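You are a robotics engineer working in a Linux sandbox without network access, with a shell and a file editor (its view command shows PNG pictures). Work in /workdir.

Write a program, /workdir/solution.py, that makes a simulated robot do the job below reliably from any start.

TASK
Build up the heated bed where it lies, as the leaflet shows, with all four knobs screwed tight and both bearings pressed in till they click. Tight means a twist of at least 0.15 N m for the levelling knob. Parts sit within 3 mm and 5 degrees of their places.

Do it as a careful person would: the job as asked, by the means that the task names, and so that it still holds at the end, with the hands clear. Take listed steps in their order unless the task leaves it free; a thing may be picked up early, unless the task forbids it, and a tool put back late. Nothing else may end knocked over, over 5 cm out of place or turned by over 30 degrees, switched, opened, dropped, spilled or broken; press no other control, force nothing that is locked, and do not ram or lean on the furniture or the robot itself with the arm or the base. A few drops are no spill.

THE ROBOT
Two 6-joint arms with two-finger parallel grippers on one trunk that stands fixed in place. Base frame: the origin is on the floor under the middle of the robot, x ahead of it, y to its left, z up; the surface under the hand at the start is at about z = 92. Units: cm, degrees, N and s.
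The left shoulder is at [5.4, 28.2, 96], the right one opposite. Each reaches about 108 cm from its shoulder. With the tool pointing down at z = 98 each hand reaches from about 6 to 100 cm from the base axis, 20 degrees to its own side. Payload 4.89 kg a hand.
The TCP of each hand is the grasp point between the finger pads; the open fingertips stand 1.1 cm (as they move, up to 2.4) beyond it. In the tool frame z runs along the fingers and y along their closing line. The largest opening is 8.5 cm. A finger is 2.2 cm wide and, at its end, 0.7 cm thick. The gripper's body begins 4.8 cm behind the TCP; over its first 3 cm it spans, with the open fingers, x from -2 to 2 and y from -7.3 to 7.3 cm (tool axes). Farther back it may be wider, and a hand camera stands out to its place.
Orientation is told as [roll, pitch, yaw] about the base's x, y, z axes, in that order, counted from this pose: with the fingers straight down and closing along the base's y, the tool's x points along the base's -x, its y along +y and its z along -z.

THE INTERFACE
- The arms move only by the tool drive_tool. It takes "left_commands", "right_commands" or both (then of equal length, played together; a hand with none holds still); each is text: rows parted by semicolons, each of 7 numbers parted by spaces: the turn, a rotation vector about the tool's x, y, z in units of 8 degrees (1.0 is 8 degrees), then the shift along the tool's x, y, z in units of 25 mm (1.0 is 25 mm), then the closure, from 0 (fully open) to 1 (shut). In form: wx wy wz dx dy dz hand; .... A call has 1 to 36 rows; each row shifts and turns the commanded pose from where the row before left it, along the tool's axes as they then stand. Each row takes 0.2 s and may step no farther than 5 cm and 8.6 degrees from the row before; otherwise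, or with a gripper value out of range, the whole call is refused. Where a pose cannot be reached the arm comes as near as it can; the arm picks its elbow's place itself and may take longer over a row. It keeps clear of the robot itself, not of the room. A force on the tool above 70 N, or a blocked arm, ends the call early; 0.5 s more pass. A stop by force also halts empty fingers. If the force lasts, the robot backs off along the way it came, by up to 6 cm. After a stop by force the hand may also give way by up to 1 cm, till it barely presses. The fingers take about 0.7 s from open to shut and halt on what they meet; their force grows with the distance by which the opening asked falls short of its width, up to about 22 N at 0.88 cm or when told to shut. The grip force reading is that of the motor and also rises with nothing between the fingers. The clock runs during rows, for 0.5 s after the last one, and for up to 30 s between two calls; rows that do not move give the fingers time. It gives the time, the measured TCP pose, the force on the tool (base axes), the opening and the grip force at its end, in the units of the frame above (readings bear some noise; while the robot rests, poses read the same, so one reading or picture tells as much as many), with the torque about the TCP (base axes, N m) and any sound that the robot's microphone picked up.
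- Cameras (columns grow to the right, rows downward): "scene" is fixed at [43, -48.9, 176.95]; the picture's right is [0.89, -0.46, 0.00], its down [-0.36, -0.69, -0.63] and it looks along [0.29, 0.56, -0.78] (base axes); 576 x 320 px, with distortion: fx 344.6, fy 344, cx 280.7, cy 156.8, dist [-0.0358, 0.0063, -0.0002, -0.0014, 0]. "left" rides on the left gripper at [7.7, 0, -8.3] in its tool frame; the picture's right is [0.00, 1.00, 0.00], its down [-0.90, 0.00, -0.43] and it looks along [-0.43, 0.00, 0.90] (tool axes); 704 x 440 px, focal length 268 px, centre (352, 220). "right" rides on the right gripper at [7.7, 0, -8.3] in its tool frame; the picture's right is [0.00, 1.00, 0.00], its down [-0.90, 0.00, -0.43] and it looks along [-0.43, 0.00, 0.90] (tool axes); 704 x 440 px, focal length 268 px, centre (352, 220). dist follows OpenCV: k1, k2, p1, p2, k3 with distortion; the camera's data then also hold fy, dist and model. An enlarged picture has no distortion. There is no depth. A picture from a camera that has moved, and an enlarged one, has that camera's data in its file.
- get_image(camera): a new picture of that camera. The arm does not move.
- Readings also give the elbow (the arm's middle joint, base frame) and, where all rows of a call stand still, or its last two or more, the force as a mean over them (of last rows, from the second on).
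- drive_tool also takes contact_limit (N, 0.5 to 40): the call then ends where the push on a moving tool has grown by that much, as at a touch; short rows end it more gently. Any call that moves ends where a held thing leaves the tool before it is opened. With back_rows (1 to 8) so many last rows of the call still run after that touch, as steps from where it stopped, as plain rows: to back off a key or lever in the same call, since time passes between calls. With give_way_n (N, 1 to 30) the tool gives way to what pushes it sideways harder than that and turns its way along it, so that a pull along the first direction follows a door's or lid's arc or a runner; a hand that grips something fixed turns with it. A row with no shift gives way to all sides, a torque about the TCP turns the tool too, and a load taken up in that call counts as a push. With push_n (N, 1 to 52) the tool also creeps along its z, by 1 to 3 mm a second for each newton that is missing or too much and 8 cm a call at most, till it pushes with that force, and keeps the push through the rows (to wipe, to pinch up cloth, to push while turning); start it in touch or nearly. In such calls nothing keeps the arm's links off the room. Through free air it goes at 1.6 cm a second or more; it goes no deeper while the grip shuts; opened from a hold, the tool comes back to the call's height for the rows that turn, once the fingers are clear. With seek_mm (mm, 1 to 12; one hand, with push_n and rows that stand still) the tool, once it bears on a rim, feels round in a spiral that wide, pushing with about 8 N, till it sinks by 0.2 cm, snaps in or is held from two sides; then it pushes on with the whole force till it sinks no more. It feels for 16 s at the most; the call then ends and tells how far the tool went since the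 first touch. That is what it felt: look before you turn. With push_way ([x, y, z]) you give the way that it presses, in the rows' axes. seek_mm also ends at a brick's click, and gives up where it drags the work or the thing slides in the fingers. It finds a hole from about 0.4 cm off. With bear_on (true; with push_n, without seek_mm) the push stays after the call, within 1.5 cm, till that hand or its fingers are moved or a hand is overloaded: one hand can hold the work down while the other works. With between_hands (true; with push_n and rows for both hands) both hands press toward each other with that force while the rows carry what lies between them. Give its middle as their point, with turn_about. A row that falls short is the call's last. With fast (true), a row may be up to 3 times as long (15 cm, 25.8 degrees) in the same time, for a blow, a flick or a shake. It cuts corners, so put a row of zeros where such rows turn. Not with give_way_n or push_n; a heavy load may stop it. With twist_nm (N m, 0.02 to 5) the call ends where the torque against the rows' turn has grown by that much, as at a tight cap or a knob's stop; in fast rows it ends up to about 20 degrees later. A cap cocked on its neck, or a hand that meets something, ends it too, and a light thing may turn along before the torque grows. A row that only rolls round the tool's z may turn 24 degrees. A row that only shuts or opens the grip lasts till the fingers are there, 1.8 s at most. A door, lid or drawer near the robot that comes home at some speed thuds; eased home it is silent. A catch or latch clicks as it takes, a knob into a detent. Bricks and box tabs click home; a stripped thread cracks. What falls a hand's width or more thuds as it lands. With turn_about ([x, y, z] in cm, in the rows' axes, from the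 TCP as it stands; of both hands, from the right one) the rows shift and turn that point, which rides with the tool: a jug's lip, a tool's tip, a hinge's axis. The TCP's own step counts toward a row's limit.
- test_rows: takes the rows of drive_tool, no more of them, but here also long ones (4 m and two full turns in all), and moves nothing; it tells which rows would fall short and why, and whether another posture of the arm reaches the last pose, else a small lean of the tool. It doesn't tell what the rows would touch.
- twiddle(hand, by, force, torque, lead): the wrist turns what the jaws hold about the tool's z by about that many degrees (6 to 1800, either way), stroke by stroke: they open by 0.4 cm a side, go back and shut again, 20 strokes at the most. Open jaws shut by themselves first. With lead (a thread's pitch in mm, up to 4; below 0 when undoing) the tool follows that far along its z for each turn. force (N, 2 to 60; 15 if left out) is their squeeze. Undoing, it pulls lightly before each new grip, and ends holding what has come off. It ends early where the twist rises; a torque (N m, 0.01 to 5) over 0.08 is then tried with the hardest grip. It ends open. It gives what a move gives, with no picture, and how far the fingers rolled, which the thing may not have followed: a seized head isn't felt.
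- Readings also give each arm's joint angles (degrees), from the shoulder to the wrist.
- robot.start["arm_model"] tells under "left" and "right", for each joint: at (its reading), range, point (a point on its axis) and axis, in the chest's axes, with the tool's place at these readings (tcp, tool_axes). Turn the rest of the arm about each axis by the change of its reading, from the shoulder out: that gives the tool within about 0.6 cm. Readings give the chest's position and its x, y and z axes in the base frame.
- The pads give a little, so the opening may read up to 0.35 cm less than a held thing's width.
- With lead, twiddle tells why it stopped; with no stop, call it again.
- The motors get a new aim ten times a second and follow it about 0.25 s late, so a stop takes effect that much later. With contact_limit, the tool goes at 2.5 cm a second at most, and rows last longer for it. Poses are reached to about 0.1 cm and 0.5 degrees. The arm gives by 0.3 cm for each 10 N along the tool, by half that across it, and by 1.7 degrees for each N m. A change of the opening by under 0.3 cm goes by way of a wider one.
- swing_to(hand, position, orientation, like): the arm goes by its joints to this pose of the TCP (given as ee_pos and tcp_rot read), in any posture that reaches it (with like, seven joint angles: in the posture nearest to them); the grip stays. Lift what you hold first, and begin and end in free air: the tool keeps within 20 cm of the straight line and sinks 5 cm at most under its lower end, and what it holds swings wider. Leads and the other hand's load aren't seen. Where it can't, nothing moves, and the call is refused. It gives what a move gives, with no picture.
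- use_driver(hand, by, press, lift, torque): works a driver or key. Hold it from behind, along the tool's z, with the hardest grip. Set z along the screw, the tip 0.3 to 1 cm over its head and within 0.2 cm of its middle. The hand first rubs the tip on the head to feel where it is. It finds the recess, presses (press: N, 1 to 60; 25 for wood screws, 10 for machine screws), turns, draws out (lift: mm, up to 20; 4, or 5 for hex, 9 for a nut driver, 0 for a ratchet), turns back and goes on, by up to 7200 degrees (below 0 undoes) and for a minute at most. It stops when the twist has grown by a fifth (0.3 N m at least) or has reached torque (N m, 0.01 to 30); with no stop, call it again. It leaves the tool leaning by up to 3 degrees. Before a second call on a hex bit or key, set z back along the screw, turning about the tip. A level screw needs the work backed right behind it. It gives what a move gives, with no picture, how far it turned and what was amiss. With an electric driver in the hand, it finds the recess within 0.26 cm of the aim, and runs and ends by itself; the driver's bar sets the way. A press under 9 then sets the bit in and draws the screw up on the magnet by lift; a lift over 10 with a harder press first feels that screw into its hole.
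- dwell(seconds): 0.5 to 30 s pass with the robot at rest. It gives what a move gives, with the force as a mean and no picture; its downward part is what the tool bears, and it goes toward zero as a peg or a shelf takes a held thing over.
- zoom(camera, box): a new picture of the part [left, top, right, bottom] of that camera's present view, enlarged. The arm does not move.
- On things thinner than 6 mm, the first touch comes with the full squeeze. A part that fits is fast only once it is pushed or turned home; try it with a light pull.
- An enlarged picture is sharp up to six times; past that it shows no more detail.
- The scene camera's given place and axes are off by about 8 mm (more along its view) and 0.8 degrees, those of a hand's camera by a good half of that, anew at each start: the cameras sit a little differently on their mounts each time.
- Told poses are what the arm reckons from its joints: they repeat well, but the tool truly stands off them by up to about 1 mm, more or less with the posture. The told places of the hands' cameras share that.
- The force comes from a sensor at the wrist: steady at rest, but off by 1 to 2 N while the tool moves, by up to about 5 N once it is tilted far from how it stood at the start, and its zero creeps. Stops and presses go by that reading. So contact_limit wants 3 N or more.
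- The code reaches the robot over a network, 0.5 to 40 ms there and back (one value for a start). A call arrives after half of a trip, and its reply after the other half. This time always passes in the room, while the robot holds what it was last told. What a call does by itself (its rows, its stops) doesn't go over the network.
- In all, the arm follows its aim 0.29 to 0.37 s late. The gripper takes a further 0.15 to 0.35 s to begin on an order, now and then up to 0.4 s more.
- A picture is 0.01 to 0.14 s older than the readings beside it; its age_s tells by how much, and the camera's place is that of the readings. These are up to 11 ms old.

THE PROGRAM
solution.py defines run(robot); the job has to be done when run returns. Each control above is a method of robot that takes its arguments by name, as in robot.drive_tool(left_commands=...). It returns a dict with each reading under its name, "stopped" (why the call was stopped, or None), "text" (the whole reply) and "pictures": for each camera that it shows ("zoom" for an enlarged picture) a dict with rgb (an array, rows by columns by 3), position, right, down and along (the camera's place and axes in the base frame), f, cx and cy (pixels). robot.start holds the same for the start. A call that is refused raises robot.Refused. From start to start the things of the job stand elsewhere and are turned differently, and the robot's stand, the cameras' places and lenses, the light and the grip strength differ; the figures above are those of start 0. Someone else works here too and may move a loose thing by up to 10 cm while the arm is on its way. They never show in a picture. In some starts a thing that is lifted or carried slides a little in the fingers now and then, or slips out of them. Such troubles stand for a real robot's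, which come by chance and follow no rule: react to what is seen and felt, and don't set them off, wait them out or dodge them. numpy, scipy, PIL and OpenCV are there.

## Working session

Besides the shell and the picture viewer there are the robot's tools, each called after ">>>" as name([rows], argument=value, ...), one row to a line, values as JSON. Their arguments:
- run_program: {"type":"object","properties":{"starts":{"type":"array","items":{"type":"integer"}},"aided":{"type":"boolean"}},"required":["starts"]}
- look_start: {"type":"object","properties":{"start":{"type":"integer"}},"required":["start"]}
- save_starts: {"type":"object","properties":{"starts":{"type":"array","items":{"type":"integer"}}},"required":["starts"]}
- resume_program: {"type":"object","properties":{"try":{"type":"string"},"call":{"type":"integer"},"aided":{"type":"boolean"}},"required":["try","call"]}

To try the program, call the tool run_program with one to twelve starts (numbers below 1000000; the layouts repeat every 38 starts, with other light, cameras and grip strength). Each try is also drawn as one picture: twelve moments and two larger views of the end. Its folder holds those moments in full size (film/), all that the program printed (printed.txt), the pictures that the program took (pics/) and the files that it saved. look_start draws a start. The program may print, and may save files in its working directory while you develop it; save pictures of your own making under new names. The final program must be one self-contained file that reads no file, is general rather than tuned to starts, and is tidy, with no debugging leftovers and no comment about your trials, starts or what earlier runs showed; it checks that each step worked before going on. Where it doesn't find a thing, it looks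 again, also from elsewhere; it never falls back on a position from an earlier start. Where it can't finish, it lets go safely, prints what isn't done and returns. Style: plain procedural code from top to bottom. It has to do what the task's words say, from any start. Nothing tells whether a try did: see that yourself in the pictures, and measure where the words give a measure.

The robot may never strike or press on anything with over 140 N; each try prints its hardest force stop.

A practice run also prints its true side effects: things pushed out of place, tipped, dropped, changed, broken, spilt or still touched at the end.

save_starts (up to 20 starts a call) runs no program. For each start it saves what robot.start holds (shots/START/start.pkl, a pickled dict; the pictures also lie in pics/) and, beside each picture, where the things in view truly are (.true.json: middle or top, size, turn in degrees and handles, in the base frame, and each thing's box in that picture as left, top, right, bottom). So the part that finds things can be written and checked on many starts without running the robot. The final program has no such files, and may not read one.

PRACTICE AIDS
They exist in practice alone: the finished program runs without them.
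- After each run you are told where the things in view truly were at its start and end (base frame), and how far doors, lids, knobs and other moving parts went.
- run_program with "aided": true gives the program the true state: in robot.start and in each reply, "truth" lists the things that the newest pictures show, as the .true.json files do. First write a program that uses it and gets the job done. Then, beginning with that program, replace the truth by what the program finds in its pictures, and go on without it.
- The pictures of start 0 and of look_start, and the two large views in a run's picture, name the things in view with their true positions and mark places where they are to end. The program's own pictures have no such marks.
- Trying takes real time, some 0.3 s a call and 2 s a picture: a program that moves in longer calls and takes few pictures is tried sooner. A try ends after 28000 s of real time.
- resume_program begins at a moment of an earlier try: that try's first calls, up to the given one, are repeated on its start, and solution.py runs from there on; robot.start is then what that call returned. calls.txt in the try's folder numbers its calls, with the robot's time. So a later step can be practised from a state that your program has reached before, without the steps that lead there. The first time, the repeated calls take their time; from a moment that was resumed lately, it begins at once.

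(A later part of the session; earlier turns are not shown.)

>>> run_program(starts=[1,12,15,22,30,0,2,7,14,21,24,28], aided=true)

```text
start 1: the program ran to its end; ended at 1309 s after 847 calls; force stops 0; side effects: none; picture: runs/014_start1/film.png
truly, at the start (base frame, cm): cable bracket middle [96.0, 8.0, 93.7], turned 71.0 degrees; short spacer middle [79.4, -27.6, 93.6], turned 47.0 degrees; long spacer middle [71.3, -6.2, 93.8], turned -143.0 degrees; long spacer middle [70.8, -34.2, 93.8], turned 71.0 degrees; long spacer middle [65.9, -21.0, 92.9], turned 162.0 degrees; carriage plate middle [71.2, 19.2, 93.9], turned -77.0 degrees; levelling knob middle [70.2, -40.6, 92.7], turned 135.0 degrees; levelling knob middle [81.9, -19.2, 93.6], turned -168.0 degrees; levelling knob middle [72.4, -18.8, 93.6], turned 68.0 degrees; levelling knob middle [86.7, -32.4, 93.6], turned 76.0 degrees; linear bearing middle [82.2, 31.0, 93.6], turned -90.0 degrees; linear bearing middle [89.2, 31.0, 93.6], turned -90.0 degrees
truly, at the end (base frame, cm): cable bracket middle [91.0, 5.4, 94.0], turned -91.0 degrees; short spacer middle [89.9, 5.4, 94.3], turned 67.0 degrees; long spacer middle [78.9, 5.6, 94.1], turned -134.0 degrees; long spacer middle [89.6, -5.6, 94.1], turned 96.0 degrees; long spacer middle [78.7, -5.4, 94.1], turned 167.0 degrees; carriage plate middle [84.3, -0.1, 96.0], turned -91.0 degrees; levelling knob middle [90.0, 5.3, 96.0], turned 166.0 degrees; levelling knob middle [78.7, -5.4, 96.0], turned 157.0 degrees; levelling knob middle [79.0, 5.6, 96.0], turned 53.0 degrees; levelling knob middle [89.7, -5.7, 96.0], turned 98.0 degrees; linear bearing middle [87.4, -0.2, 96.1], turned -91.0 degrees; linear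 bearing middle [81.2, 0.0, 96.1], turned -91.0 degrees
The bed is built up: four knobs tight, both bearings clicked in.
sim 1309 real 2487 calls 847

start 12: the program ran to its end; ended at 1082 s after 635 calls; force stops 0; side effects: none; picture: runs/014_start12/film.png
truly, at the start (base frame, cm): cable bracket middle [87.0, 55.5, 92.8], turned -127.0 degrees; short spacer middle [99.8, -18.2, 92.7], turned 112.0 degrees; long spacer middle [70.8, -23.2, 92.9], turned 111.0 degrees; long spacer middle [62.8, -2.0, 92.9], turned 112.0 degrees; long spacer middle [88.4, 1.7, 93.8], turned 88.0 degrees; carriage plate middle [86.1, 34.9, 93.9], turned -3.0 degrees; levelling knob middle [86.3, -16.8, 93.6], turned 172.0 degrees; levelling knob middle [75.9, -4.9, 93.6], turned 159.0 degrees; levelling knob middle [63.6, -8.0, 92.9], turned -79.0 degrees; levelling knob middle [78.5, -21.7, 92.7], turned -86.0 degrees; linear bearing middle [77.2, 46.0, 93.6], turned -90.0 degrees; linear bearing middle [84.2, 46.0, 93.6], turned -90.0 degrees; heated bed middle [79.3, 15.0, 94.5], turned -90.0 degrees; bed kit board middle [79.3, 15.0, 92.6], turned -90.0 degrees
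truly, at the end (base frame, cm): cable bracket middle [85.9, 20.3, 94.0], turned -90.0 degrees; short spacer middle [84.8, 20.4, 94.3], turned 148.0 degrees; long spacer middle [84.6, 9.3, 94.1], turned 149.0 degrees; long spacer middle [73.8, 20.6, 94.1], turned 124.0 degrees; long spacer middle [73.6, 9.7, 94.1], turned 91.0 degrees; carriage plate middle [79.2, 15.0, 96.0], turned -91.0 degrees; levelling knob middle [84.6, 9.4, 96.0], turned 176.0 degrees; levelling knob middle [73.8, 20.6, 96.0], turned 161.0 degrees; levelling knob middle [73.6, 9.6, 96.0], turned -73.0 degrees; levelling knob middle [84.8, 20.4, 96.0], turned -18.0 degrees; linear bearing middle [82.3, 14.9, 96.1], turned -91.0 degrees; linear bearing middle [76.1, 15.1, 96.1], turned -92.0 degrees
The bed is built up: four knobs tight, both bearings clicked in.
sim 1082 real 2079 calls 635

start 15: the program ran to its end; ended at 1160 s after 702 calls; force stops 0; side effects: none; picture: runs/014_start15/film.png
truly, at the start (base frame, cm): cable bracket middle [96.4, 37.8, 92.8], turned -133.0 degrees; short spacer middle [87.1, 3.9, 93.6], turned -93.0 degrees; long spacer middle [60.4, -31.8, 92.8], turned 176.0 degrees; long spacer middle [60.9, 13.7, 93.8], turned 148.0 degrees; long spacer middle [62.6, -12.7, 93.8], turned -115.0 degrees; carriage plate middle [79.4, 23.7, 93.9], turned 169.0 degrees; levelling knob middle [73.5, -30.5, 93.4], turned -145.0 degrees; levelling knob middle [59.0, 9.2, 93.2], turned 158.0 degrees; levelling knob middle [68.8, -7.2, 93.6], turned 179.0 degrees; levelling knob middle [58.4, -12.1, 92.9], turned -85.0 degrees; linear bearing middle [72.2, 36.0, 93.6], turned -90.0 degrees; linear bearing middle [79.2, 36.0, 93.6], turned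 -90.0 degrees; heated bed middle [74.3, 5.0, 94.5], turned -90.0 degrees; bed kit board middle [74.3, 5.0, 92.6], turned -90.0 degrees
truly, at the end (base frame, cm): cable bracket middle [81.0, 10.2, 94.0], turned -91.0 degrees; short spacer middle [79.8, 10.2, 94.3], turned -88.0 degrees; long spacer middle [79.6, -0.8, 94.1], turned -32.0 degrees; long spacer middle [68.9, 10.4, 94.1], turned 138.0 degrees; long spacer middle [68.6, -0.5, 94.1], turned -105.0 degrees; carriage plate middle [74.2, 4.8, 96.0], turned 89.0 degrees; levelling knob middle [68.8, 10.5, 96.0], turned -33.0 degrees; levelling knob middle [79.6, -0.8, 96.0], turned 94.0 degrees; levelling knob middle [68.6, -0.5, 96.0], turned 133.0 degrees; levelling knob middle [79.8, 10.2, 96.0], turned -97.0 degrees; linear bearing middle [77.3, 4.8, 96.1], turned -91.0 degrees; linear bearing middle [71.1, 4.9, 96.1], turned -91.0 degrees
The bed is built up: four knobs tight, both bearings clicked in.
sim 1160 real 2243 calls 702

start 22: the program ran to its end; ended at 1291 s after 853 calls; force stops 0; side effects: none; picture: runs/014_start22/film.png
truly, at the start (base frame, cm): cable bracket middle [78.1, 25.2, 93.7], turned -154.0 degrees; short spacer middle [73.3, -24.0, 93.6], turned -65.0 degrees; long spacer middle [90.2, -34.3, 93.8], turned 155.0 degrees; long spacer middle [67.8, -3.9, 92.8], turned -93.0 degrees; long spacer middle [80.3, -32.1, 93.8], turned 97.0 degrees; carriage plate middle [87.3, 14.0, 93.9], turned -86.0 degrees; levelling knob middle [69.1, -38.9, 93.2], turned 50.0 degrees; levelling knob middle [97.1, -30.7, 93.6], turned 159.0 degrees; levelling knob middle [89.8, -17.9, 93.6], turned 31.0 degrees; levelling knob middle [84.4, -36.5,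 93.6], turned 176.0 degrees; linear bearing middle [82.2, 26.0, 93.6], turned -90.0 degrees; linear bearing middle [89.2, 26.0, 93.6], turned -90.0 degrees
truly, at the end (base frame, cm): cable bracket middle [91.1, 0.5, 94.0], turned -91.0 degrees; short spacer middle [89.9, 0.5, 94.3], turned -67.0 degrees; long spacer middle [89.8, -10.6, 94.1], turned -180.0 degrees; long spacer middle [78.8, -10.4, 94.1], turned -91.0 degrees; long spacer middle [79.0, 0.6, 94.1], turned 109.0 degrees; carriage plate middle [84.4, -5.0, 96.0], turned -91.0 degrees; levelling knob middle [90.0, 0.4, 96.0], turned 86.0 degrees; levelling knob middle [78.8, -10.4, 96.0], turned 137.0 degrees; levelling knob middle [79.0, 0.6, 96.0], turned 11.0 degrees; levelling knob middle [89.8, -10.6, 96.0], turned 173.0 degrees; linear bearing middle [87.5, -5.0, 96.1], turned -91.0 degrees; linear bearing middle [81.3, -4.9, 96.1], turned -91.0 degrees
The bed is built up: four knobs tight, both bearings clicked in.
sim 1291 real 2440 calls 853

start 30: the program ran to its end; ended at 1206 s after 781 calls; force stops 0; side effects: none; picture: runs/014_start30/film.png
truly, at the start (base frame, cm): cable bracket middle [73.5, 33.6, 93.7], turned -56.0 degrees; short spacer middle [68.4, -14.4, 92.8], turned -89.0 degrees; long spacer middle [73.7, -1.9, 93.8], turned 84.0 degrees; long spacer middle [81.0, -22.9, 92.9], turned -11.0 degrees; long spacer middle [72.4, 8.3, 93.8], turned -24.0 degrees; carriage plate middle [87.3, 34.0, 93.9], turned -86.0 degrees; levelling knob middle [70.8, 24.9, 93.6], turned -148.0 degrees; levelling knob middle [96.0, -9.5, 93.6], turned -142.0 degrees; levelling knob middle [66.7, 8.3, 92.7], turned -104.0 degrees; levelling knob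 middle [97.9, -19.0, 93.6], turned -33.0 degrees; linear bearing middle [82.2, 46.0, 93.6], turned -90.0 degrees; linear bearing middle [89.2, 46.0, 93.6], turned -90.0 degrees; heated bed middle [84.3, 15.0, 94.5], turned -90.0 degrees; bed kit board middle [84.3, 15.0, 92.6], turned -90.0 degrees
truly, at the end (base frame, cm): cable bracket middle [91.0, 20.3, 94.0], turned -92.0 degrees; short spacer middle [89.8, 20.3, 94.3], turned -103.0 degrees; long spacer middle [78.8, 20.6, 94.1], turned 105.0 degrees; long spacer middle [89.5, 9.3, 94.1], turned -14.0 degrees; long spacer middle [78.6, 9.7, 94.1], turned -19.0 degrees; carriage plate middle [84.3, 14.9, 96.0], turned -92.0 degrees; levelling knob middle [78.9, 20.6, 96.0], turned -173.0 degrees; levelling knob middle [89.6, 9.3, 96.0], turned -142.0 degrees; levelling knob middle [78.6, 9.6, 96.0], turned -144.0 degrees; levelling knob middle [89.9, 20.3, 96.0], turned -15.0 degrees; linear bearing middle [81.2, 15.0, 96.1], turned -92.0 degrees; linear bearing middle [87.4, 14.8, 96.1], turned -91.0 degrees
The bed is built up: four knobs tight, both bearings clicked in.
sim 1206 real 2291 calls 781

start 0: the program ran to its end; ended at 1123 s after 686 calls; force stops 0; side effects: none; picture: runs/014_start0/film.png
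truly, at the start (base frame, cm): cable bracket middle [68.0, 42.3, 93.7], turned 107.0 degrees; short spacer middle [87.4, -21.7, 93.6], turned 119.0 degrees; long spacer middle [82.2, -2.2, 93.8], turned -17.0 degrees; long spacer middle [78.2, -5.9, 93.8], turned -29.0 degrees; long spacer middle [102.2, -22.0, 92.9], turned -150.0 degrees; carriage plate middle [82.3, 29.0, 93.9], turned -86.0 degrees; levelling knob middle [66.7, 9.7, 93.6], turned -54.0 degrees; levelling knob middle [70.4, -29.1, 92.7], turned 60.0 degrees; levelling knob middle [67.3, -6.6, 93.6], turned -53.0 degrees; levelling knob middle [66.0, 1.8, 93.6], turned -140.0 degrees; linear bearing middle [77.2, 41.0, 93.6], turned -90.0 degrees; linear bearing middle [84.2, 41.0, 93.6], turned -90.0 degrees
truly, at the end (base frame, cm): cable bracket middle [86.0, 15.4, 94.0], turned -93.0 degrees; short spacer middle [84.9, 15.4, 94.3], turned 130.0 degrees; long spacer middle [73.6, 4.6, 94.1], turned 0.0 degrees; long spacer middle [73.8, 15.6, 94.1], turned -22.0 degrees; long spacer middle [84.5, 4.4, 94.1], turned -159.0 degrees; carriage plate middle [79.2, 10.0, 96.0], turned -92.0 degrees; levelling knob middle [84.9, 15.4, 96.0], turned -109.0 degrees; levelling knob middle [84.6, 4.4, 96.0], turned 70.0 degrees; levelling knob middle [73.6, 4.6, 96.0], turned -102.0 degrees; levelling knob middle [73.9, 15.6, 96.0], turned -143.0 degrees; linear bearing middle [82.3, 9.9, 96.1], turned -92.0 degrees; linear bearing middle [76.1, 10.1, 96.1], turned -92.0 degrees
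    92 c68 TROUBLE no loose cable bracket was found
   134 c96 TROUBLE the cable bracket is not in the fingers
   154 c107 TROUBLE the cable bracket is not in the fingers
   718 c444 TROUBLE the levelling knob is not in the fingers
The bed is built up: four knobs tight, both bearings clicked in.
sim 1123 real 2142 calls 686

start 2: the program ran to its end; ended at 1419 s after 975 calls; force stops 0; side effects: none; picture: runs/014_start2/film.png
truly, at the start (base frame, cm): cable bracket middle [80.1, -9.1, 93.7], turned 21.0 degrees; short spacer middle [96.7, -22.3, 93.6], turned -23.0 degrees; long spacer middle [84.8, -11.8, 93.8], turned 115.0 degrees; long spacer middle [72.9, 8.8, 93.8], turned 22.0 degrees; long spacer middle [70.9, -20.9, 93.8], turned 162.0 degrees; carriage plate middle [86.0, 22.4, 93.9], turned 82.0 degrees; levelling knob middle [69.9, -26.2, 93.6], turned -149.0 degrees; levelling knob middle [73.3, -13.4, 93.6], turned 159.0 degrees; levelling knob middle [86.2, -27.1, 93.6], turned -26.0 degrees; levelling knob middle [71.5, -34.6, 92.7], turned 164.0 degrees; linear bearing middle [82.2, 36.0, 93.6], turned -90.0 degrees; linear bearing middle [89.2, 36.0, 93.6], turned -90.0 degrees
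truly, at the end (base frame, cm): cable bracket middle [91.0, 10.1, 94.0], turned -92.0 degrees; short spacer middle [89.8, 10.1, 94.3], turned -12.0 degrees; long spacer middle [78.5, -0.6, 94.1], turned 115.0 degrees; long spacer middle [78.8, 10.3, 94.1], turned 24.0 degrees; long spacer middle [89.5, -0.9, 94.1], turned -164.0 degrees; carriage plate middle [84.2, 4.7, 96.0], turned 89.0 degrees; levelling knob middle [89.8, 10.2, 96.0], turned -162.0 degrees; levelling knob middle [78.6, -0.6, 96.0], turned 126.0 degrees; levelling knob middle [78.8, 10.4, 96.0], turned -19.0 degrees; levelling knob middle [89.6, -0.8, 96.0], turned -179.0 degrees; linear bearing middle [81.1, 4.8, 96.1], turned -91.0 degrees; linear bearing middle [87.3, 4.7, 96.1], turned -91.0 degrees
  1096 c724 TROUBLE the knob is stiff but not down on the plate
The bed is built up: four knobs tight, both bearings clicked in.
sim 1419 real 2827 calls 975

start 7: the program ran to its end; ended at 1062 s after 623 calls; force stops 0; side effects: none; picture: runs/014_start7/film.png
truly, at the start (base frame, cm): cable bracket middle [86.7, 13.3, 93.7], turned 6.0 degrees; short spacer middle [87.3, -22.0, 93.6], turned -5.0 degrees; long spacer middle [84.9, -36.4, 93.8], turned -142.0 degrees; long spacer middle [55.5, -2.6, 92.9], turned -49.0 degrees; long spacer middle [58.6, -6.9, 92.8], turned 92.0 degrees; carriage plate middle [77.3, 14.0, 93.9], turned -86.0 degrees; levelling knob middle [71.5, -39.5, 93.6], turned 68.0 degrees; levelling knob middle [81.4, -30.9, 93.6], turned 128.0 degrees; levelling knob middle [61.4, -32.3, 93.6], turned 57.0 degrees; levelling knob middle [76.7, -23.9, 93.6], turned 39.0 degrees; linear bearing middle [72.2, 26.0, 93.6], turned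 -90.0 degrees; linear bearing middle [79.2, 26.0, 93.6], turned -90.0 degrees
truly, at the end (base frame, cm): cable bracket middle [81.2, 0.4, 94.0], turned -92.0 degrees; short spacer middle [80.0, 0.4, 94.3], turned 5.0 degrees; long spacer middle [69.0, 0.6, 94.1], turned -106.0 degrees; long spacer middle [79.7, -10.7, 94.1], turned -59.0 degrees; long spacer middle [68.7, -10.3, 94.1], turned 38.0 degrees; carriage plate middle [74.4, -5.0, 96.0], turned -91.0 degrees; levelling knob middle [80.0, 0.4, 96.0], turned 89.0 degrees; levelling knob middle [68.7, -10.3, 96.0], turned 108.0 degrees; levelling knob middle [79.7, -10.6, 96.0], turned 57.0 degrees; levelling knob middle [69.0, 0.6, 96.0], turned 30.0 degrees; linear bearing middle [71.3, -4.9, 96.1], turned -92.0 degrees; linear bearing middle [77.5, -5.0, 96.1], turned -91.0 degrees
   290 c180 TROUBLE the carriage plate is not in the fingers
The bed is built up: four knobs tight, both bearings clicked in.
sim 1062 real 2055 calls 623

start 14: the program ran to its end; ended at 1083 s after 638 calls; force stops 0; side effects: none; picture: runs/014_start14/film.png
truly, at the start (base frame, cm): cable bracket middle [88.1, 52.9, 92.8], turned 127.0 degrees; short spacer middle [62.3, -23.6, 93.6], turned 49.0 degrees; long spacer middle [61.0, -7.0, 93.8], turned -80.0 degrees; long spacer middle [66.2, -27.2, 92.9], turned -3.0 degrees; long spacer middle [63.6, 15.5, 93.8], turned 156.0 degrees; carriage plate middle [59.0, 33.1, 93.9], turned 15.0 degrees; levelling knob middle [68.6, -6.9, 93.6], turned 24.0 degrees; levelling knob middle [75.3, -27.7, 92.7], turned -167.0 degrees; levelling knob middle [76.1, -22.1, 93.6], turned -149.0 degrees; levelling knob middle [82.0, -10.2,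 93.6], turned 104.0 degrees; linear bearing middle [72.2, 41.0, 93.6], turned -90.0 degrees; linear bearing middle [79.2, 41.0, 93.6], turned -90.0 degrees; heated bed middle [74.3, 10.0, 94.5], turned -90.0 degrees; bed kit board middle [74.3, 10.0, 92.6], turned -90.0 degrees
truly, at the end (base frame, cm): cable bracket middle [81.1, 15.3, 94.0], turned -91.0 degrees; long spacer middle [68.9, 15.7, 94.1], turned -67.0 degrees; long spacer middle [68.6, 4.7, 94.1], turned 99.0 degrees; long spacer middle [79.6, 4.4, 94.1], turned 154.0 degrees; carriage plate middle [74.3, 10.0, 96.0], turned 88.0 degrees; levelling knob middle [79.9, 15.4, 96.0], turned -31.0 degrees; levelling knob middle [79.6, 4.4, 96.0], turned 119.0 degrees; levelling knob middle [68.9, 15.6, 96.0], turned -146.0 degrees; levelling knob middle [68.6, 4.6, 96.0], turned 71.0 degrees; linear bearing middle [77.4, 9.9, 96.1], turned -91.0 degrees; linear bearing middle [71.2, 10.1, 96.1], turned -91.0 degrees
    73 c58 TROUBLE the cable bracket has moved
The bed is built up: four knobs tight, both bearings clicked in.
sim 1083 real 2013 calls 638

start 21: the program ran to its end; ended at 1271 s after 764 calls; force stops 0; side effects: none; picture: runs/014_start21/film.png
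truly, at the start (base frame, cm): cable bracket middle [97.9, 37.8, 92.8], turned 73.0 degrees; short spacer middle [60.6, 4.9, 92.7], turned 157.0 degrees; long spacer middle [66.9, -32.7, 93.8], turned -58.0 degrees; long spacer middle [66.0, 11.2, 93.8], turned 175.0 degrees; long spacer middle [79.8, -17.3, 93.8], turned -170.0 degrees; carriage plate middle [82.3, 19.0, 93.9], turned -86.0 degrees; levelling knob middle [61.2, -8.1, 92.7], turned 90.0 degrees; levelling knob middle [63.8, -16.9, 92.9], turned 140.0 degrees; levelling knob middle [67.4, 0.6, 93.6], turned 66.0 degrees; levelling knob middle [92.2, -37.3, 92.7], turned 178.0 degrees; linear bearing middle [77.2, 31.0, 93.6], turned -90.0 degrees; linear bearing middle [84.2, 31.0, 93.6], turned -90.0 degrees
truly, at the end (base frame, cm): cable bracket middle [86.1, 5.4, 94.0], turned -91.0 degrees; short spacer middle [85.0, 5.4, 94.3], turned 173.0 degrees; long spacer middle [84.6, -5.7, 94.1], turned -38.0 degrees; long spacer middle [73.9, 5.6, 94.1], turned 170.0 degrees; long spacer middle [73.7, -5.3, 94.1], turned -161.0 degrees; carriage plate middle [79.3, 0.0, 96.0], turned -91.0 degrees; levelling knob middle [74.0, 5.6, 96.0], turned 73.0 degrees; levelling knob middle [84.7, -5.6, 96.0], turned 149.0 degrees; levelling knob middle [73.7, -5.4, 96.0], turned 16.0 degrees; levelling knob middle [85.0, 5.4, 96.0], turned -82.0 degrees; linear bearing middle [76.2, 0.0, 96.1], turned -91.0 degrees; linear bearing middle [80.9, -0.2, 96.7], turned -91.0 degrees
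    84 c65 TROUBLE no loose cable bracket was found
   124 c88 TROUBLE the cable bracket has moved
  1181 c700 TROUBLE the bearing did not click in
  1210 c732 TROUBLE no hand can take the linear bearing as it lies
  1219 c737 TROUBLE no hand can take the linear bearing as it lies
  1228 c742 TROUBLE no hand can take the linear bearing as it lies
  1237 c747 TROUBLE no hand can take the linear bearing as it lies
  1246 c752 TROUBLE no hand can take the linear bearing as it lies
  1256 c757 TROUBLE no hand can take the linear bearing as it lies
  1265 c762 TROUBLE no hand can take the linear bearing as it lies
Stopped: no hand can take the linear bearing as it lies. Not fitted: linear bearing.
sim 1271 real 2349 calls 764

start 24: the program ran to its end; ended at 1099 s after 658 calls; force stops 0; side effects: none; picture: runs/014_start24/film.png
truly, at the start (base frame, cm): cable bracket middle [84.3, 47.4, 92.8], turned 93.0 degrees; short spacer middle [56.8, 8.5, 92.7], turned 137.0 degrees; long spacer middle [77.3, -4.2, 93.8], turned 56.0 degrees; long spacer middle [73.6, -16.8, 93.8], turned -58.0 degrees; long spacer middle [58.5, -23.2, 92.8], turned 86.0 degrees; carriage plate middle [77.3, 29.0, 93.9], turned -86.0 degrees; levelling knob middle [54.7, 23.0, 92.7], turned -92.0 degrees; levelling knob middle [89.5, -21.3, 93.2], turned 52.0 degrees; levelling knob middle [60.7, -19.2, 93.6], turned 174.0 degrees; levelling knob middle [82.1, -21.4, 93.6], turned -96.0 degrees; linear bearing middle [72.2, 41.0, 93.6], turned -90.0 degrees; linear bearing middle [79.2, 41.0, 93.6], turned -90.0 degrees
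truly, at the end (base frame, cm): cable bracket middle [81.1, 15.5, 94.0], turned -90.0 degrees; short spacer middle [79.9, 15.5, 94.3], turned 150.0 degrees; long spacer middle [79.7, 4.4, 94.1], turned 63.0 degrees; long spacer middle [68.9, 15.6, 94.1], turned -27.0 degrees; long spacer middle [68.7, 4.6, 94.1], turned 101.0 degrees; carriage plate middle [74.3, 10.0, 96.0], turned -91.0 degrees; levelling knob middle [79.9, 15.5, 96.0], turned -158.0 degrees; levelling knob middle [79.8, 4.5, 96.0], turned 74.0 degrees; levelling knob middle [68.9, 15.6, 96.0], turned -173.0 degrees; levelling knob middle [68.8, 4.6, 96.0], turned -114.0 degrees; linear bearing middle [77.4, 10.0, 96.1], turned -91.0 degrees; linear bearing middle [71.2, 10.1, 96.1], turned -91.0 degrees
    70 c53 TROUBLE the cable bracket is not in the fingers
   188 c124 TROUBLE the long spacer has moved
The bed is built up: four knobs tight, both bearings clicked in.
sim 1099 real 2085 calls 658

start 28: the program ran to its end; ended at 1094 s after 648 calls; force stops 0; side effects: none; picture: runs/014_start28/film.png
truly, at the start (base frame, cm): cable bracket middle [52.2, 11.5, 92.8], turned 65.0 degrees; short spacer middle [59.2, -22.5, 93.6], turned 150.0 degrees; long spacer middle [71.5, -18.0, 93.8], turned 83.0 degrees; long spacer middle [53.5, -1.2, 92.8], turned 89.0 degrees; long spacer middle [83.3, -28.8, 93.8], turned 72.0 degrees; carriage plate middle [73.5, 22.5, 93.9], turned 18.0 degrees; levelling knob middle [67.5, -26.4, 93.6], turned 1.0 degrees; levelling knob middle [52.6, -6.7, 92.7], turned -69.0 degrees; levelling knob middle [59.8, -29.9, 93.6], turned 101.0 degrees; levelling knob middle [74.6, -31.1, 92.9], turned -84.0 degrees; linear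 bearing middle [67.2, 36.0, 93.6], turned -90.0 degrees; linear bearing middle [74.2, 36.0, 93.6], turned -90.0 degrees; heated bed middle [69.3, 5.0, 94.5], turned -90.0 degrees; bed kit board middle [69.3, 5.0, 92.6], turned -90.0 degrees
truly, at the end (base frame, cm): cable bracket middle [75.9, 10.4, 94.0], turned -91.0 degrees; short spacer middle [74.7, 10.4, 94.3], turned 179.0 degrees; long spacer middle [63.6, -0.5, 94.1], turned 104.0 degrees; long spacer middle [63.8, 10.4, 94.1], turned 169.0 degrees; long spacer middle [74.6, -0.6, 94.1], turned 83.0 degrees; carriage plate middle [69.2, 4.9, 96.0], turned 90.0 degrees; levelling knob middle [63.7, 10.5, 96.0], turned 6.0 degrees; levelling knob middle [74.7, -0.6, 96.0], turned -80.0 degrees; levelling knob middle [74.7, 10.4, 96.0], turned 101.0 degrees; levelling knob middle [63.7, -0.5, 96.0], turned -5.0 degrees; linear bearing middle [66.1, 4.9, 96.1], turned -90.0 degrees; linear bearing middle [72.3, 4.9, 96.1], turned -90.0 degrees
   150 c99 TROUBLE the long spacer has moved
The bed is built up: four knobs tight, both bearings clicked in.
sim 1094 real 2152 calls 648
```

```bash
cd /workdir; grep -n "" runs/014_start21/log.txt | tail -42 | cut -c1-190; echo; awk '{split($2,a,"c"); if (a[2]>=640 && a[2]<=860) print}' runs/014_start2/log.txt | cut -c1-170
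```

```text
222:  1142 c678    bed heated b 0.46 d [-0.03 -0.02 -0.  ] [-0.    0.   -0.08]
223:  1142 c678    BED MOVED [-0.65 -0.   -0.  ] 0.59
224:  1149 c682    pressed 0.76  [-6.0, 2.5, 17.2]
225:  1152 c685    held linear b 0.85 true [ 0.01 -0.08  0.02] 10 SHIFT [ 0.01  0.08 -0.02] d [-0.01  0.   -0.04] [ 0.03 -0.01 -0.05]
226:  1152 c686    bed heated b 0.50 d [ 0.02 -0.01  0.  ] [-0.    0.    0.02]
227:  1159 c690    pressed 0.67  [-5.3, 0.8, 15.0]
228:  1162 c693    seated linear b 0.71 true [-0.06 -0.08 -0.25] 11 d [-0.06  0.    0.4 ] [-0.04 -0.08  0.16]
229:  1179 c699    pressed home 0.54  [0.5, 1.2, 1.8]
230:  1181 c700 TROUBLE the bearing did not click in
231:  1189 c705    examine linear b 0.69 true [-1.87 -2.26 -1.36] 11 at [79.03 -2.46 95.34] lean 0.41
232:  1192 c707    examine linear b 0.59 true [-1.52 -2.28 -1.35] 11 at [79.38 -2.48 95.35] lean 0.08
233:  1195 c710    identify linear b 0.48 true [ 2.44 32.47 -2.1 ] 11 at [78.64 32.47 94.  ] lean 7.96
234:  1195 c711    identify linear b 0.46 true [ 4.39 32.39 -2.49] 11 at [85.29 32.19 94.21] lean 11.30
235:  1195 c712    identify linear b 0.48 true [ 2.49 29.78  0.07] 11 at [78.69 29.78 96.17] lean 11.01
236:  1195 c713    identify linear b 0.04 true [ 10.71 -25.56  -3.  ] 11 at [ 91.61 -25.76  93.7 ] lean 12.56
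237:  1195 c714    identify linear b 0.43 true [ 4.07 29.8  -0.41] 11 at [84.97 29.6  96.29] lean 7.09
238:  1195 c715    identify linear b 0.50 true [ -9.8  -33.11  -1.97] 11 at [ 66.4  -33.11  94.13] lean 0.75
239:  1195 c716    identify linear b 0.60 true [ 7.91  4.24 -5.84] 11 at [88.81  4.04 90.86] lean 1.46
240:  1195 c717    identify linear b 0.51 true [-9.29 33.05 -2.54] 11 at [66.91 33.05 93.56] lean 0.24
241:  1199 c720    identify linear b 0.60 true [ 9.82 -2.61 -0.21] 11 at [90.72 -2.81 96.49] lean 2.05
242:  1199 c721    identify linear b 0.53 true [ -9.93 -34.14  -1.58] 11 at [ 66.27 -34.14  94.52] lean 18.84
243:  1199 c722    identify linear b 0.51 true [ 11.37 -32.56  -3.54] 11 at [ 92.27 -32.76  93.16] lean 4.73
244:  1199 c723    identify linear b 0.59 true [ 8.38  5.94 -6.23] 11 at [89.28  5.74 90.47] lean 10.99
245:  1199 c724    identify linear b 0.67 true [-0.7   7.9  -4.24] 11 at [80.2   7.7  92.46] lean 3.05
246:  1199 c725    identify linear b 0.64 true [ 5.29  1.67 -3.25] 11 at [86.19  1.47 93.45] lean 2.43
247:  1199 c726    identify linear b 0.70 true [-10.69  -4.26  -0.99] 11 at [65.51 -4.26 95.11] lean 4.03
248:  1199 c726 survey lin[89  4]0.60 lin[67 33]0.51 lin[91 -3]0.60 lin[ 66 -34]0.53 lin[ 92 -33]0.51 lin[89  6]0.59 lin[80  8]0.67 lin[86  1]0.64 lin[66 -4]0.70
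249:  1207 c730    examine linear b 0.62 true [-9.73 -2.84 -3.2 ] 11 at [66.47 -2.84 92.9 ] lean 8.92
250:  1210 c732    examine linear b 0.62 true [-9.76 -3.39 -3.16] 11 at [66.44 -3.39 92.94] lean 8.92
251:  1210 c732 TROUBLE no hand can take the linear bearing as it lies
252:  1219 c737    examine linear b 0.77 true [-9.53 -2.93 -3.51] 11 at [66.67 -2.93 92.59] lean 1.68
253:  1219 c737 TROUBLE no hand can take the linear bearing as it lies
254:  1228 c742    examine linear b 0.72 true [-9.56 -2.99 -3.51] 11 at [66.64 -2.99 92.59] lean 4.06
255:  1228 c742 TROUBLE no hand can take the linear bearing as it lies
256:  1237 c747    examine linear b 0.73 true [-9.58 -2.98 -3.48] 11 at [66.62 -2.98 92.62] lean 3.97
257:  1237 c747 TROUBLE no hand can take the linear bearing as it lies
258:  1246 c752    examine linear b 0.74 true [-9.58 -2.99 -3.45] 11 at [66.62 -2.99 92.65] lean 3.31
259:  1246 c752 TROUBLE no hand can take the linear bearing as it lies
260:  1256 c757    examine linear b 0.74 true [-9.56 -2.95 -3.54] 11 at [66.64 -2.95 92.56] lean 3.41
261:  1256 c757 TROUBLE no hand can take the linear bearing as it lies
262:  1265 c762    examine linear b 0.76 true [-9.54 -2.96 -3.5 ] 11 at [66.66 -2.96 92.6 ] lean 2.58
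263:  1265 c762 TROUBLE no hand can take the linear bearing as it lies

  1003 c641       stroke 84 252 0.19 [-2.7, 1.5, 0.3] 3.32
  1012 c648    stop: stopped in row 4 (left hand): the torque grew by the amount asked; the commanded pose is now the measured one
  1012 c648       stroke 39 291 0.09 [-2.3, 0.0, 0.3] 3.35
  1030 c666       twists [0.   0.07 0.11 0.08 0.15 0.14 0.17 0.13 0.19 0.11 0.19 0.13 0.13 0.12 0.1 ]
  1038 c671    stop: stopped in row 6 (left hand): the torque grew by the amount asked; the commanded pose is now the measured one
  1038 c671       stroke 84 459 0.15 [-1.3, 0.3, 0.0] 3.32
  1055 c689       twists [0.   0.   0.01 0.15 0.06 0.05 0.1  0.1  0.11 0.11 0.12 0.15 0.07 0.11 0.03]
  1064 c695       stroke 84 626 0.22 [0.6, 1.5, 0.7] 3.32
  1074 c702    stop: stopped in row 6 (left hand): the torque grew by the amount asked; the commanded pose is now the measured one
  1074 c702       stroke 84 710 0.18 [-0.6, 0.8, 1.0] 3.25
  1092 c721       twists [0.   0.12 0.14 0.14 0.23 0.18 0.17 0.2  0.26 0.22 0.22 0.16 0.17 0.21 0.15]
  1096 c724    seated levellin 0.82 true [-0.    0.05  0.04] 0 d [0.02 0.01 0.34] [ 0.38  0.01 -0.02]
  1096 c724 TROUBLE the knob is stiff but not down on the plate
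  1097 c725    strokes {'hand': 'left', 'tilt': 30, 'first': np.float64(-3.0897640913459767), 'last': np.float64(-87.08976409134598)}
  1100 c727    bed heated b 0.38 d [-0.01 -0.02  0.  ] [ 0.    0.   -0.07]
  1100 c728    seated levellin 0.90 true [-0.    0.01  0.  ] 0 d [0.01 0.02 0.3 ] [ 0.12  0.34 -0.06]
  1113 c737       stroke 84 84 0.19 [1.7, 1.7, 3.7] 3.32
  1123 c744       stroke 84 168 0.19 [0.0, 0.8, -0.1] 3.35
  1133 c751    stop: stopped in row 6 (left hand): the torque grew by the amount asked; the commanded pose is now the measured one
  1133 c751       stroke 84 252 0.21 [-1.7, 0.9, 1.0] 3.32
  1153 c771       twists [0.   0.01 0.07 0.09 0.05 0.12 0.13 0.11 0.11 0.1  0.13 0.17 0.13 0.12 0.08]
  1164 c778       stroke 84 420 0.18 [-1.7, 1.9, -0.2] 3.28
  1173 c785       stroke 84 504 0.15 [0.3, 3.2, 0.1] 3.32
  1183 c792    stop: stopped in row 6 (left hand): the torque grew by the amount asked; the commanded pose is now the measured one
  1183 c792       stroke 84 588 0.14 [0.1, 0.1, 0.8] 3.35
  1203 c812       twists [0.   0.1  0.01 0.1  0.13 0.17 0.15 0.12 0.18 0.15 0.1  0.11 0.13 0.08 0.13]
  1214 c819    stop: stopped in row 6 (left hand): the torque grew by the amount asked; the commanded pose is now the measured one
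  1214 c819       stroke 84 756 0.16 [-1.2, 0.8, 0.5] 3.25
  1234 c839       twists [0.   0.11 0.16 0.11 0.1  0.12 0.15 0.15 0.2  0.19 0.16 0.18 0.19 0.11 0.1 ]
  1244 c846    stop: stopped in row 8 (left hand): the torque grew by the amount asked; the commanded pose is now the measured one
  1244 c846       stroke 84 924 0.14 [-0.6, -0.3, 0.6] 3.32
```

```bash
cd /workdir; grep -h -E "pressed" runs/01[34]_*/log.txt | cut -c1-150; grep -h twists runs/014_*/log.txt | cut -c1-150
```

```text
  1006 c606    pressed 0.06 snap [-0.7, 0.6, 7.7]
  1061 c643    pressed 0.48  [1.2, 0.1, 1.9]
  1067 c647    pressed again 0.57  [0.6, 0.3, 3.0]
  1077 c655    pressed 0.51  [1.2, 0.3, 1.0]
  1083 c659    pressed again 0.59  [0.3, 0.2, 1.9]
  1090 c665    pressed 0.50  [-2.1, -0.3, 2.5]
  1145 c714    pressed 0.08 snap [0.3, -0.1, 7.5]
  1177 c736    pressed 0.08 snap [-0.8, 0.5, 7.3]
  1084 c691    pressed 0.08 snap [-1.1, -0.5, 7.0]
  1116 c713    pressed 0.14 snap [-1.0, -2.6, 7.5]
  1296 c884    pressed 0.09 snap [4.8, -2.3, 6.9]
  1325 c905    pressed 0.96  [0.9, 0.0, 2.8]
  1068 c660    pressed 0.06 snap [-1.5, 0.0, 8.7]
  1100 c682    pressed 0.17 snap [-1.0, -0.3, 0.9]
   942 c602    pressed 0.09 snap [-3.3, 1.4, 2.1]
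   970 c623    pressed 0.06 snap [-2.6, 2.6, 2.9]
  1333 c932    pressed 0.01 snap [3.5, -2.4, 7.1]
  1363 c953    pressed 0.03 snap [0.4, -0.8, 4.8]
  1096 c685    pressed 0.08 snap [-0.7, -0.2, 5.7]
  1150 c720    pressed 0.07 snap [3.5, -2.4, 5.4]
  1013 c614    pressed 0.05 snap [-2.5, 2.1, 6.0]
  1042 c634    pressed 0.06 snap [0.1, -0.6, 7.0]
  1084 c662    pressed 0.06 snap [-1.4, 0.6, 4.8]
  1115 c682    pressed 0.08 snap [-0.6, 1.3, 6.2]
  1266 c821    pressed 0.06 snap [5.1, -2.4, 6.2]
  1300 c843    pressed 0.08 snap [-3.2, -0.9, 4.7]
  1044 c613    pressed 0.11 snap [0.4, 1.0, 9.4]
  1074 c631    pressed 0.10 snap [-0.1, 0.4, 8.4]
  1042 c612    pressed 0.10 snap [-1.7, 0.8, 9.7]
  1076 c634    pressed 0.07 snap [1.8, 2.5, 8.1]
  1118 c676    pressed 0.08 snap [-1.5, 1.6, 6.5]
  1152 c698    pressed 0.06 snap [-1.7, 1.7, 6.1]
  1365 c943    pressed 0.05 snap [0.6, -0.8, 5.0]
  1399 c965    pressed 0.66  [5.3, -1.2, 15.8]
  1412 c973    pressed home -0.06 snap [-1.3, -0.5, 10.6]
  1106 c652    pressed 0.09 snap [-2.1, -1.1, 7.1]
  1140 c674    pressed 0.95  [1.1, -1.3, 0.2]
  1149 c682    pressed 0.76  [-6.0, 2.5, 17.2]
  1159 c690    pressed 0.67  [-5.3, 0.8, 15.0]
  1179 c699    pressed home 0.54  [0.5, 1.2, 1.8]
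  1233 c820    pressed 0.06 snap [2.9, -2.4, 5.3]
  1265 c842    pressed 0.13  [5.6, -1.5, 7.1]
  1284 c851    pressed home -0.07 snap [-3.4, -0.1, 11.8]
  1058 c632    pressed 0.02 snap [0.1, 1.0, 6.1]
  1091 c654    pressed 0.09 snap [-1.3, -0.6, 5.4]
  1053 c622    pressed 0.05 snap [0.4, -0.3, 6.8]
  1086 c644    pressed 0.10 snap [1.5, 1.6, 9.0]
  1168 c757    pressed 0.09 snap [2.2, -3.7, 5.6]
  1198 c777    pressed 0.04 snap [1.3, -0.2, 5.1]
  1020 c597    pressed 0.05 snap [0.1, 0.3, 6.0]
  1054 c619    pressed 0.08 snap [-1.2, -0.9, 6.8]
   538 c334       twists [0.   0.19 0.2  0.15 0.09 0.23 0.27 0.33]
   687 c426       twists [0.   0.17 0.22 0.25 0.19 0.1  0.24 0.3 ]
   885 c546       twists [0.   0.13 0.12 0.13 0.14 0.2  0.22 0.26 0.26 0.39]
  1052 c642       twists [0.   0.19 0.14 0.08 0.24 0.29 0.36]
   458 c283       twists [0.   0.16 0.18 0.25 0.29 0.22 0.01 0.33]
   615 c372       twists [0.   0.18 0.24 0.26 0.35]
   937 c599       twists [0.   0.34]
  1227 c798       twists [0.   0.18 0.28 0.3  0.39]
   477 c283       twists [0.   0.14 0.31]
   670 c397       twists [0.   0.18 0.24 0.28 0.35]
   841 c493       twists [0.   0.11 0.12 0.15 0.25 0.31]
  1009 c591       twists [0.   0.12 0.15 0.07 0.2  0.24 0.27 0.37]
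   506 c302       twists [0.   0.19 0.23 0.3  0.34]
   671 c401       twists [0.   0.13 0.17 0.23 0.23 0.29 0.19 0.17 0.36]
   838 c499       twists [0.   0.19 0.22 0.12 0.27 0.35]
  1006 c590       twists [0.   0.22 0.27 0.36]
   516 c323       twists [0.   0.19 0.27 0.3  0.37]
   700 c429       twists [0.   0.23 0.28 0.34]
   890 c543       twists [0.   0.12 0.15 0.16 0.14 0.2  0.23 0.26 0.28 0.33]
  1080 c653       twists [0.   0.22 0.28 0.19 0.12 0.19 0.33]
   444 c280       twists [0.   0.21 0.27 0.33]
   604 c372       twists [0.   0.18 0.12 0.13 0.24 0.27 0.34]
   924 c593       twists [0.   0.21 0.2  0.24 0.23 0.16 0.31]
  1030 c666       twists [0.   0.07 0.11 0.08 0.15 0.14 0.17 0.13 0.19 0.11 0.19 0.13 0.13 0.12 0.1 ]
  1055 c689       twists [0.   0.   0.01 0.15 0.06 0.05 0.1  0.1  0.11 0.11 0.12 0.15 0.07 0.11 0.03]
  1092 c721       twists [0.   0.12 0.14 0.14 0.23 0.18 0.17 0.2  0.26 0.22 0.22 0.16 0.17 0.21 0.15]
  1153 c771       twists [0.   0.01 0.07 0.09 0.05 0.12 0.13 0.11 0.11 0.1  0.13 0.17 0.13 0.12 0.08]
  1203 c812       twists [0.   0.1  0.01 0.1  0.13 0.17 0.15 0.12 0.18 0.15 0.1  0.11 0.13 0.08 0.13]
  1234 c839       twists [0.   0.11 0.16 0.11 0.1  0.12 0.15 0.15 0.2  0.19 0.16 0.18 0.19 0.11 0.1 ]
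  1264 c866       twists [0.   0.02 0.04 0.08 0.07 0.05 0.06 0.09 0.11 0.21 0.12 0.08 0.09 0.11 0.1 ]
  1304 c899       twists [0.   0.05 0.06 0.11 0.1  0.11 0.14 0.16 0.19 0.08 0.15 0.09 0.08 0.09 0.13]
  1332 c921       twists [0.   0.13 0.32]
   553 c339       twists [0.   0.14 0.19 0.2  0.29 0.39]
   722 c435       twists [0.   0.17 0.18 0.29 0.36]
   901 c536       twists [0.   0.14 0.18 0.22 0.26 0.36]
  1072 c632       twists [0.   0.12 0.18 0.15 0.19 0.22 0.3 ]
   443 c281       twists [0.   0.12 0.19 0.22 0.28 0.34]
   596 c374       twists [0.   0.1  0.16 0.24 0.29 0.36]
   880 c578       twists [0.   0.38]
  1198 c799       twists [0.   0.17 0.25 0.3 ]
   490 c306       twists [0.   0.14 0.18 0.22 0.28 0.31]
   662 c403       twists [0.   0.09 0.13 0.16 0.18 0.19 0.09 0.01 0.23 0.27 0.34]
   831 c503       twists [0.   0.1  0.12 0.13 0.14 0.16 0.17 0.25 0.27 0.32]
  1024 c611       twists [0.   0.21 0.14 0.03 0.23 0.3 ]
   479 c295       twists [0.   0.2  0.24 0.32]
   641 c390       twists [0.   0.26 0.15 0.09 0.27 0.37]
   853 c506       twists [0.   0.17 0.21 0.23 0.13 0.04 0.29 0.34]
  1017 c600       twists [0.   0.1  0.14 0.21 0.21 0.29 0.31]
   437 c282       twists [0.   0.18 0.26 0.28 0.24 0.16 0.09 0.11 0.31]
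   592 c378       twists [0.   0.13 0.06 0.18 0.17 0.22 0.29 0.38]
   937 c624       twists [0.   0.35]
  1133 c735       twists [0.   0.1  0.02 0.15 0.18 0.26 0.28 0.31]
   484 c292       twists [0.   0.21 0.26 0.32]
   658 c390       twists [0.   0.16 0.24 0.28 0.24 0.13 0.21 0.34]
   815 c480       twists [0.   0.13 0.16 0.22 0.32]
   984 c576       twists [0.   0.08 0.12 0.14 0.19 0.24 0.28 0.32]
```

```bash
cd /workdir; awk '{split($2,a,"c"); if ((a[2]>=594 && a[2]<=641)|| a[2]>=860) print}' runs/014_start2/log.txt | grep -v "stop:" | cut -c1-170; echo; awk '{split($2,a,"c"); if (a[2]>=650 && a[2]<=682) print}' runs/014_start21/log.txt | cut -c1-190; awk '$1>=668 && $1<=700' runs/014_start21/calls.txt | cut -c1-260
```

```text
   928 c596    seated levellin 0.82 true [ 0.03 -0.01  0.05] 0 d [ 0.   -0.01  0.05] [ 0.42  0.38 -0.14]
   928 c596 DONE levelling knob
   939 c601    examine levellin 0.90 true [-0.03 -0.04  0.06] 0 at [ 71.47 -34.64  92.76] lean 1.51
   939 c601 plan levelling knob direct right 2.16 tilt 15 15
   943 c603    over levellin 0.89 true [-0.01 -0.05  0.  ] 0 d [ 0.03 -0.01  0.  ] [-0.  0.  0.]
   950 c608    took levelling knob right w 3.28 off [ 0.04 -0.    0.03]
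   956 c611    held levellin 0.84 true [ 0.05 -0.02  0.04] 0 SHIFT [ 0.02  0.04 -0.04] d [-0.01 -0.01 -0.07] [ 0.01  0.6  -0.  ]
   956 c612    bed heated b 0.70 d [-0.09  0.    0.  ] [ 0.    0.   -0.82]
   961 c616    lowered 0.00 [-0.7, 0.7, 1.6]
   967 c620    seated levellin 0.80 true [ 0.04 -0.1  -0.07] 0 d [-0.   -0.01 -0.07] [-0.08  0.2   0.1 ]
   967 c620    strokes {'hand': 'left', 'tilt': 30, 'first': np.float64(-3.0897640913459767), 'last': np.float64(-87.08976409134598)}
   977 c623    bed heated b 0.39 d [-0.04  0.01 -0.  ] [0.  0.  0.1]
   977 c624    seated levellin 0.91 true [-0.02 -0.05  0.  ] 0 d [-0.    0.01  0.5 ] [ 0.25  0.43 -0.14]
   987 c631       stroke 84 84 0.20 [2.3, 1.5, 4.3] 3.25
   995 c636       stroke 84 168 0.12 [-0.2, 1.3, 2.3] 3.28
  1003 c641       stroke 84 252 0.19 [-2.7, 1.5, 0.3] 3.32
  1264 c866       twists [0.   0.02 0.04 0.08 0.07 0.05 0.06 0.09 0.11 0.21 0.12 0.08 0.09 0.11 0.1 ]
  1273 c872       stroke 84 1092 0.13 [-1.3, 2.9, 1.0] 3.32
  1284 c879       stroke 77 1169 0.17 [-3.3, 0.8, -0.1] 3.25
  1304 c899       twists [0.   0.05 0.06 0.11 0.1  0.11 0.14 0.16 0.19 0.08 0.15 0.09 0.08 0.09 0.13]
  1314 c906       stroke 84 1337 0.21 [-3.1, 0.6, -0.1] 3.28
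  1322 c913       stroke 1 1338 -0.00 [-0.9, -2.5, 0.0] 3.25
  1332 c921       twists [0.   0.13 0.32]
  1335 c924    seated levellin 0.83 true [-0.02 -0.05 -0.03] 0 d [-0.02 -0.05 -0.03] [ 0.07  0.43 -0.02]
  1335 c924 DONE levelling knob
  1343 c928    examine linear b 0.82 true [ 0.05 -0.05 -0.12] 12 at [82.15 35.75 93.58] lean 1.38
  1343 c928 plan linear bearing direct left 0.03 tilt 0 0
  1346 c930    over linear b 0.77 true [ 0.03 -0.07 -0.05] 12 d [-0.02 -0.01 -0.  ] [ 0. -0. -0.]
  1353 c935    took linear bearing left w 4.52 off [ 0.08  0.01 -0.03]
  1358 c938    held linear b 0.98 true [0.04 0.03 0.07] 13 SHIFT [ 0.05 -0.03  0.03] d [ 0.02  0.   -0.03] [-0.01  0.05  0.06]
  1358 c939    bed heated b 0.61 d [ 0.05 -0.09  0.  ] [-0.    0.   -0.01]
  1362 c943    HEARD snap
  1365 c943    pressed 0.05 snap [0.6, -0.8, 5.0]
  1369 c946    seated linear b 0.85 true [-0.04 -0.07  0.  ] 14 d [ 0.01 -0.06  0.05] [0.38 0.04 0.09]
  1369 c946 DONE linear bearing
  1377 c950    examine linear b 0.77 true [ 0.01 -0.01 -0.04] 12 at [89.11 35.79 93.66] lean 4.57
  1377 c950 plan linear bearing direct left 1.45 tilt 10 10
  1380 c952    over linear b 0.88 true [ 0.03 -0.08 -0.05] 12 d [ 0.   -0.02 -0.  ] [0.   0.   0.04]
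  1386 c957    took linear bearing left w 4.52 off [ 0.06  0.02 -0.05]
  1392 c960    held linear b 0.96 true [-0.    0.01  0.01] 14 SHIFT [-0.   -0.01 -0.02] d [-0.   -0.   -0.03] [-0.05  0.03  0.18]
  1392 c961    bed heated b 0.49 d [-0.16 -0.01 -0.  ] [-0.    0.    0.03]
  1392 c961    BED MOVED [-0.5  -0.01 -0.  ] 0.62
  1399 c965    pressed 0.66  [5.3, -1.2, 15.8]
  1403 c968    seated linear b 0.87 true [-0.24 -0.    0.38] 16 d [ 0.01 -0.03  0.33] [0.01 0.01 0.33]
  1408 c973    HEARD snap
  1412 c973    pressed home -0.06 snap [-1.3, -0.5, 10.6]
  1413 c974 DONE linear bearing

  1101 c650    bed heated b 0.38 d [ 0.01 -0.01  0.  ] [-0.   -0.    0.02]
  1103 c652    HEARD snap
  1106 c652    pressed 0.09 snap [-2.1, -1.1, 7.1]
  1110 c655    seated linear b 0.86 true [ 0.03 -0.08  0.05] 11 d [ 0.01 -0.01  0.09] [0.04 0.01 0.02]
  1110 c655 DONE linear bearing
  1117 c659    examine linear b 0.90 true [ 0.04 -0.   -0.06] 12 at [84.24 31.   93.64] lean 1.21
  1117 c659 plan linear bearing direct left 1.36 tilt 10 10
  1120 c661    over linear b 0.91 true [ 0.06 -0.04 -0.05] 12 d [ 0.03 -0.02 -0.  ] [ 0.   -0.   -0.11]
  1127 c666    took linear bearing left w 4.50 off [-0.08 -0.02 -0.01]
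  1133 c669    held linear b 0.97 true [ 0.08 -0.02  0.06] 9 SHIFT [0.12 0.02 0.16] d [ 0.03 -0.    0.12] [ 0.03  0.02 -0.1 ]
  1133 c670    bed heated b 0.48 d [-0.    0.01 -0.  ] [0.   0.   0.03]
  1133 c670    BED MOVED [-0.72  0.03 -0.  ] 0.61
  1140 c674    pressed 0.95  [1.1, -1.3, 0.2]
  1142 c677    held linear b 0.96 true [ 0.04 -0.02 -0.  ] 9 SHIFT [0.06 0.02 0.  ] d [ 0.01 -0.    0.01] [ 0.01 -0.02 -0.04]
  1142 c678    bed heated b 0.46 d [-0.03 -0.02 -0.  ] [-0.    0.   -0.08]
  1142 c678    BED MOVED [-0.65 -0.   -0.  ] 0.59
  1149 c682    pressed 0.76  [-6.0, 2.5, 17.2]
668 1132.6 s drive_tool
669 1132.7 s zoom
670 1132.7 s zoom
671 1133.9 s drive_tool
672 1135.0 s drive_tool
673 1136.1 s drive_tool
674 1139.5 s drive_tool
675 1140.8 s drive_tool
676 1142.5 s drive_tool
677 1142.5 s zoom
678 1142.6 s zoom
679 1143.7 s drive_tool
680 1144.8 s drive_tool
681 1145.9 s drive_tool
682 1149.2 s drive_tool
683 1150.5 s drive_tool
684 1152.2 s drive_tool
685 1152.2 s zoom
686 1152.3 s zoom
687 1153.5 s drive_tool
688 1154.6 s drive_tool
689 1155.7 s drive_tool
690 1158.9 s drive_tool
691 1160.7 s drive_tool
692 1162.5 s drive_tool
693 1162.6 s zoom
694 1167.3 s drive_tool
695 1172.4 s drive_tool
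696 1173.5 s drive_tool
697 1174.6 s drive_tool
698 1175.7 s drive_tool
699 1179.3 s drive_tool
700 1180.8 s drive_tool
```

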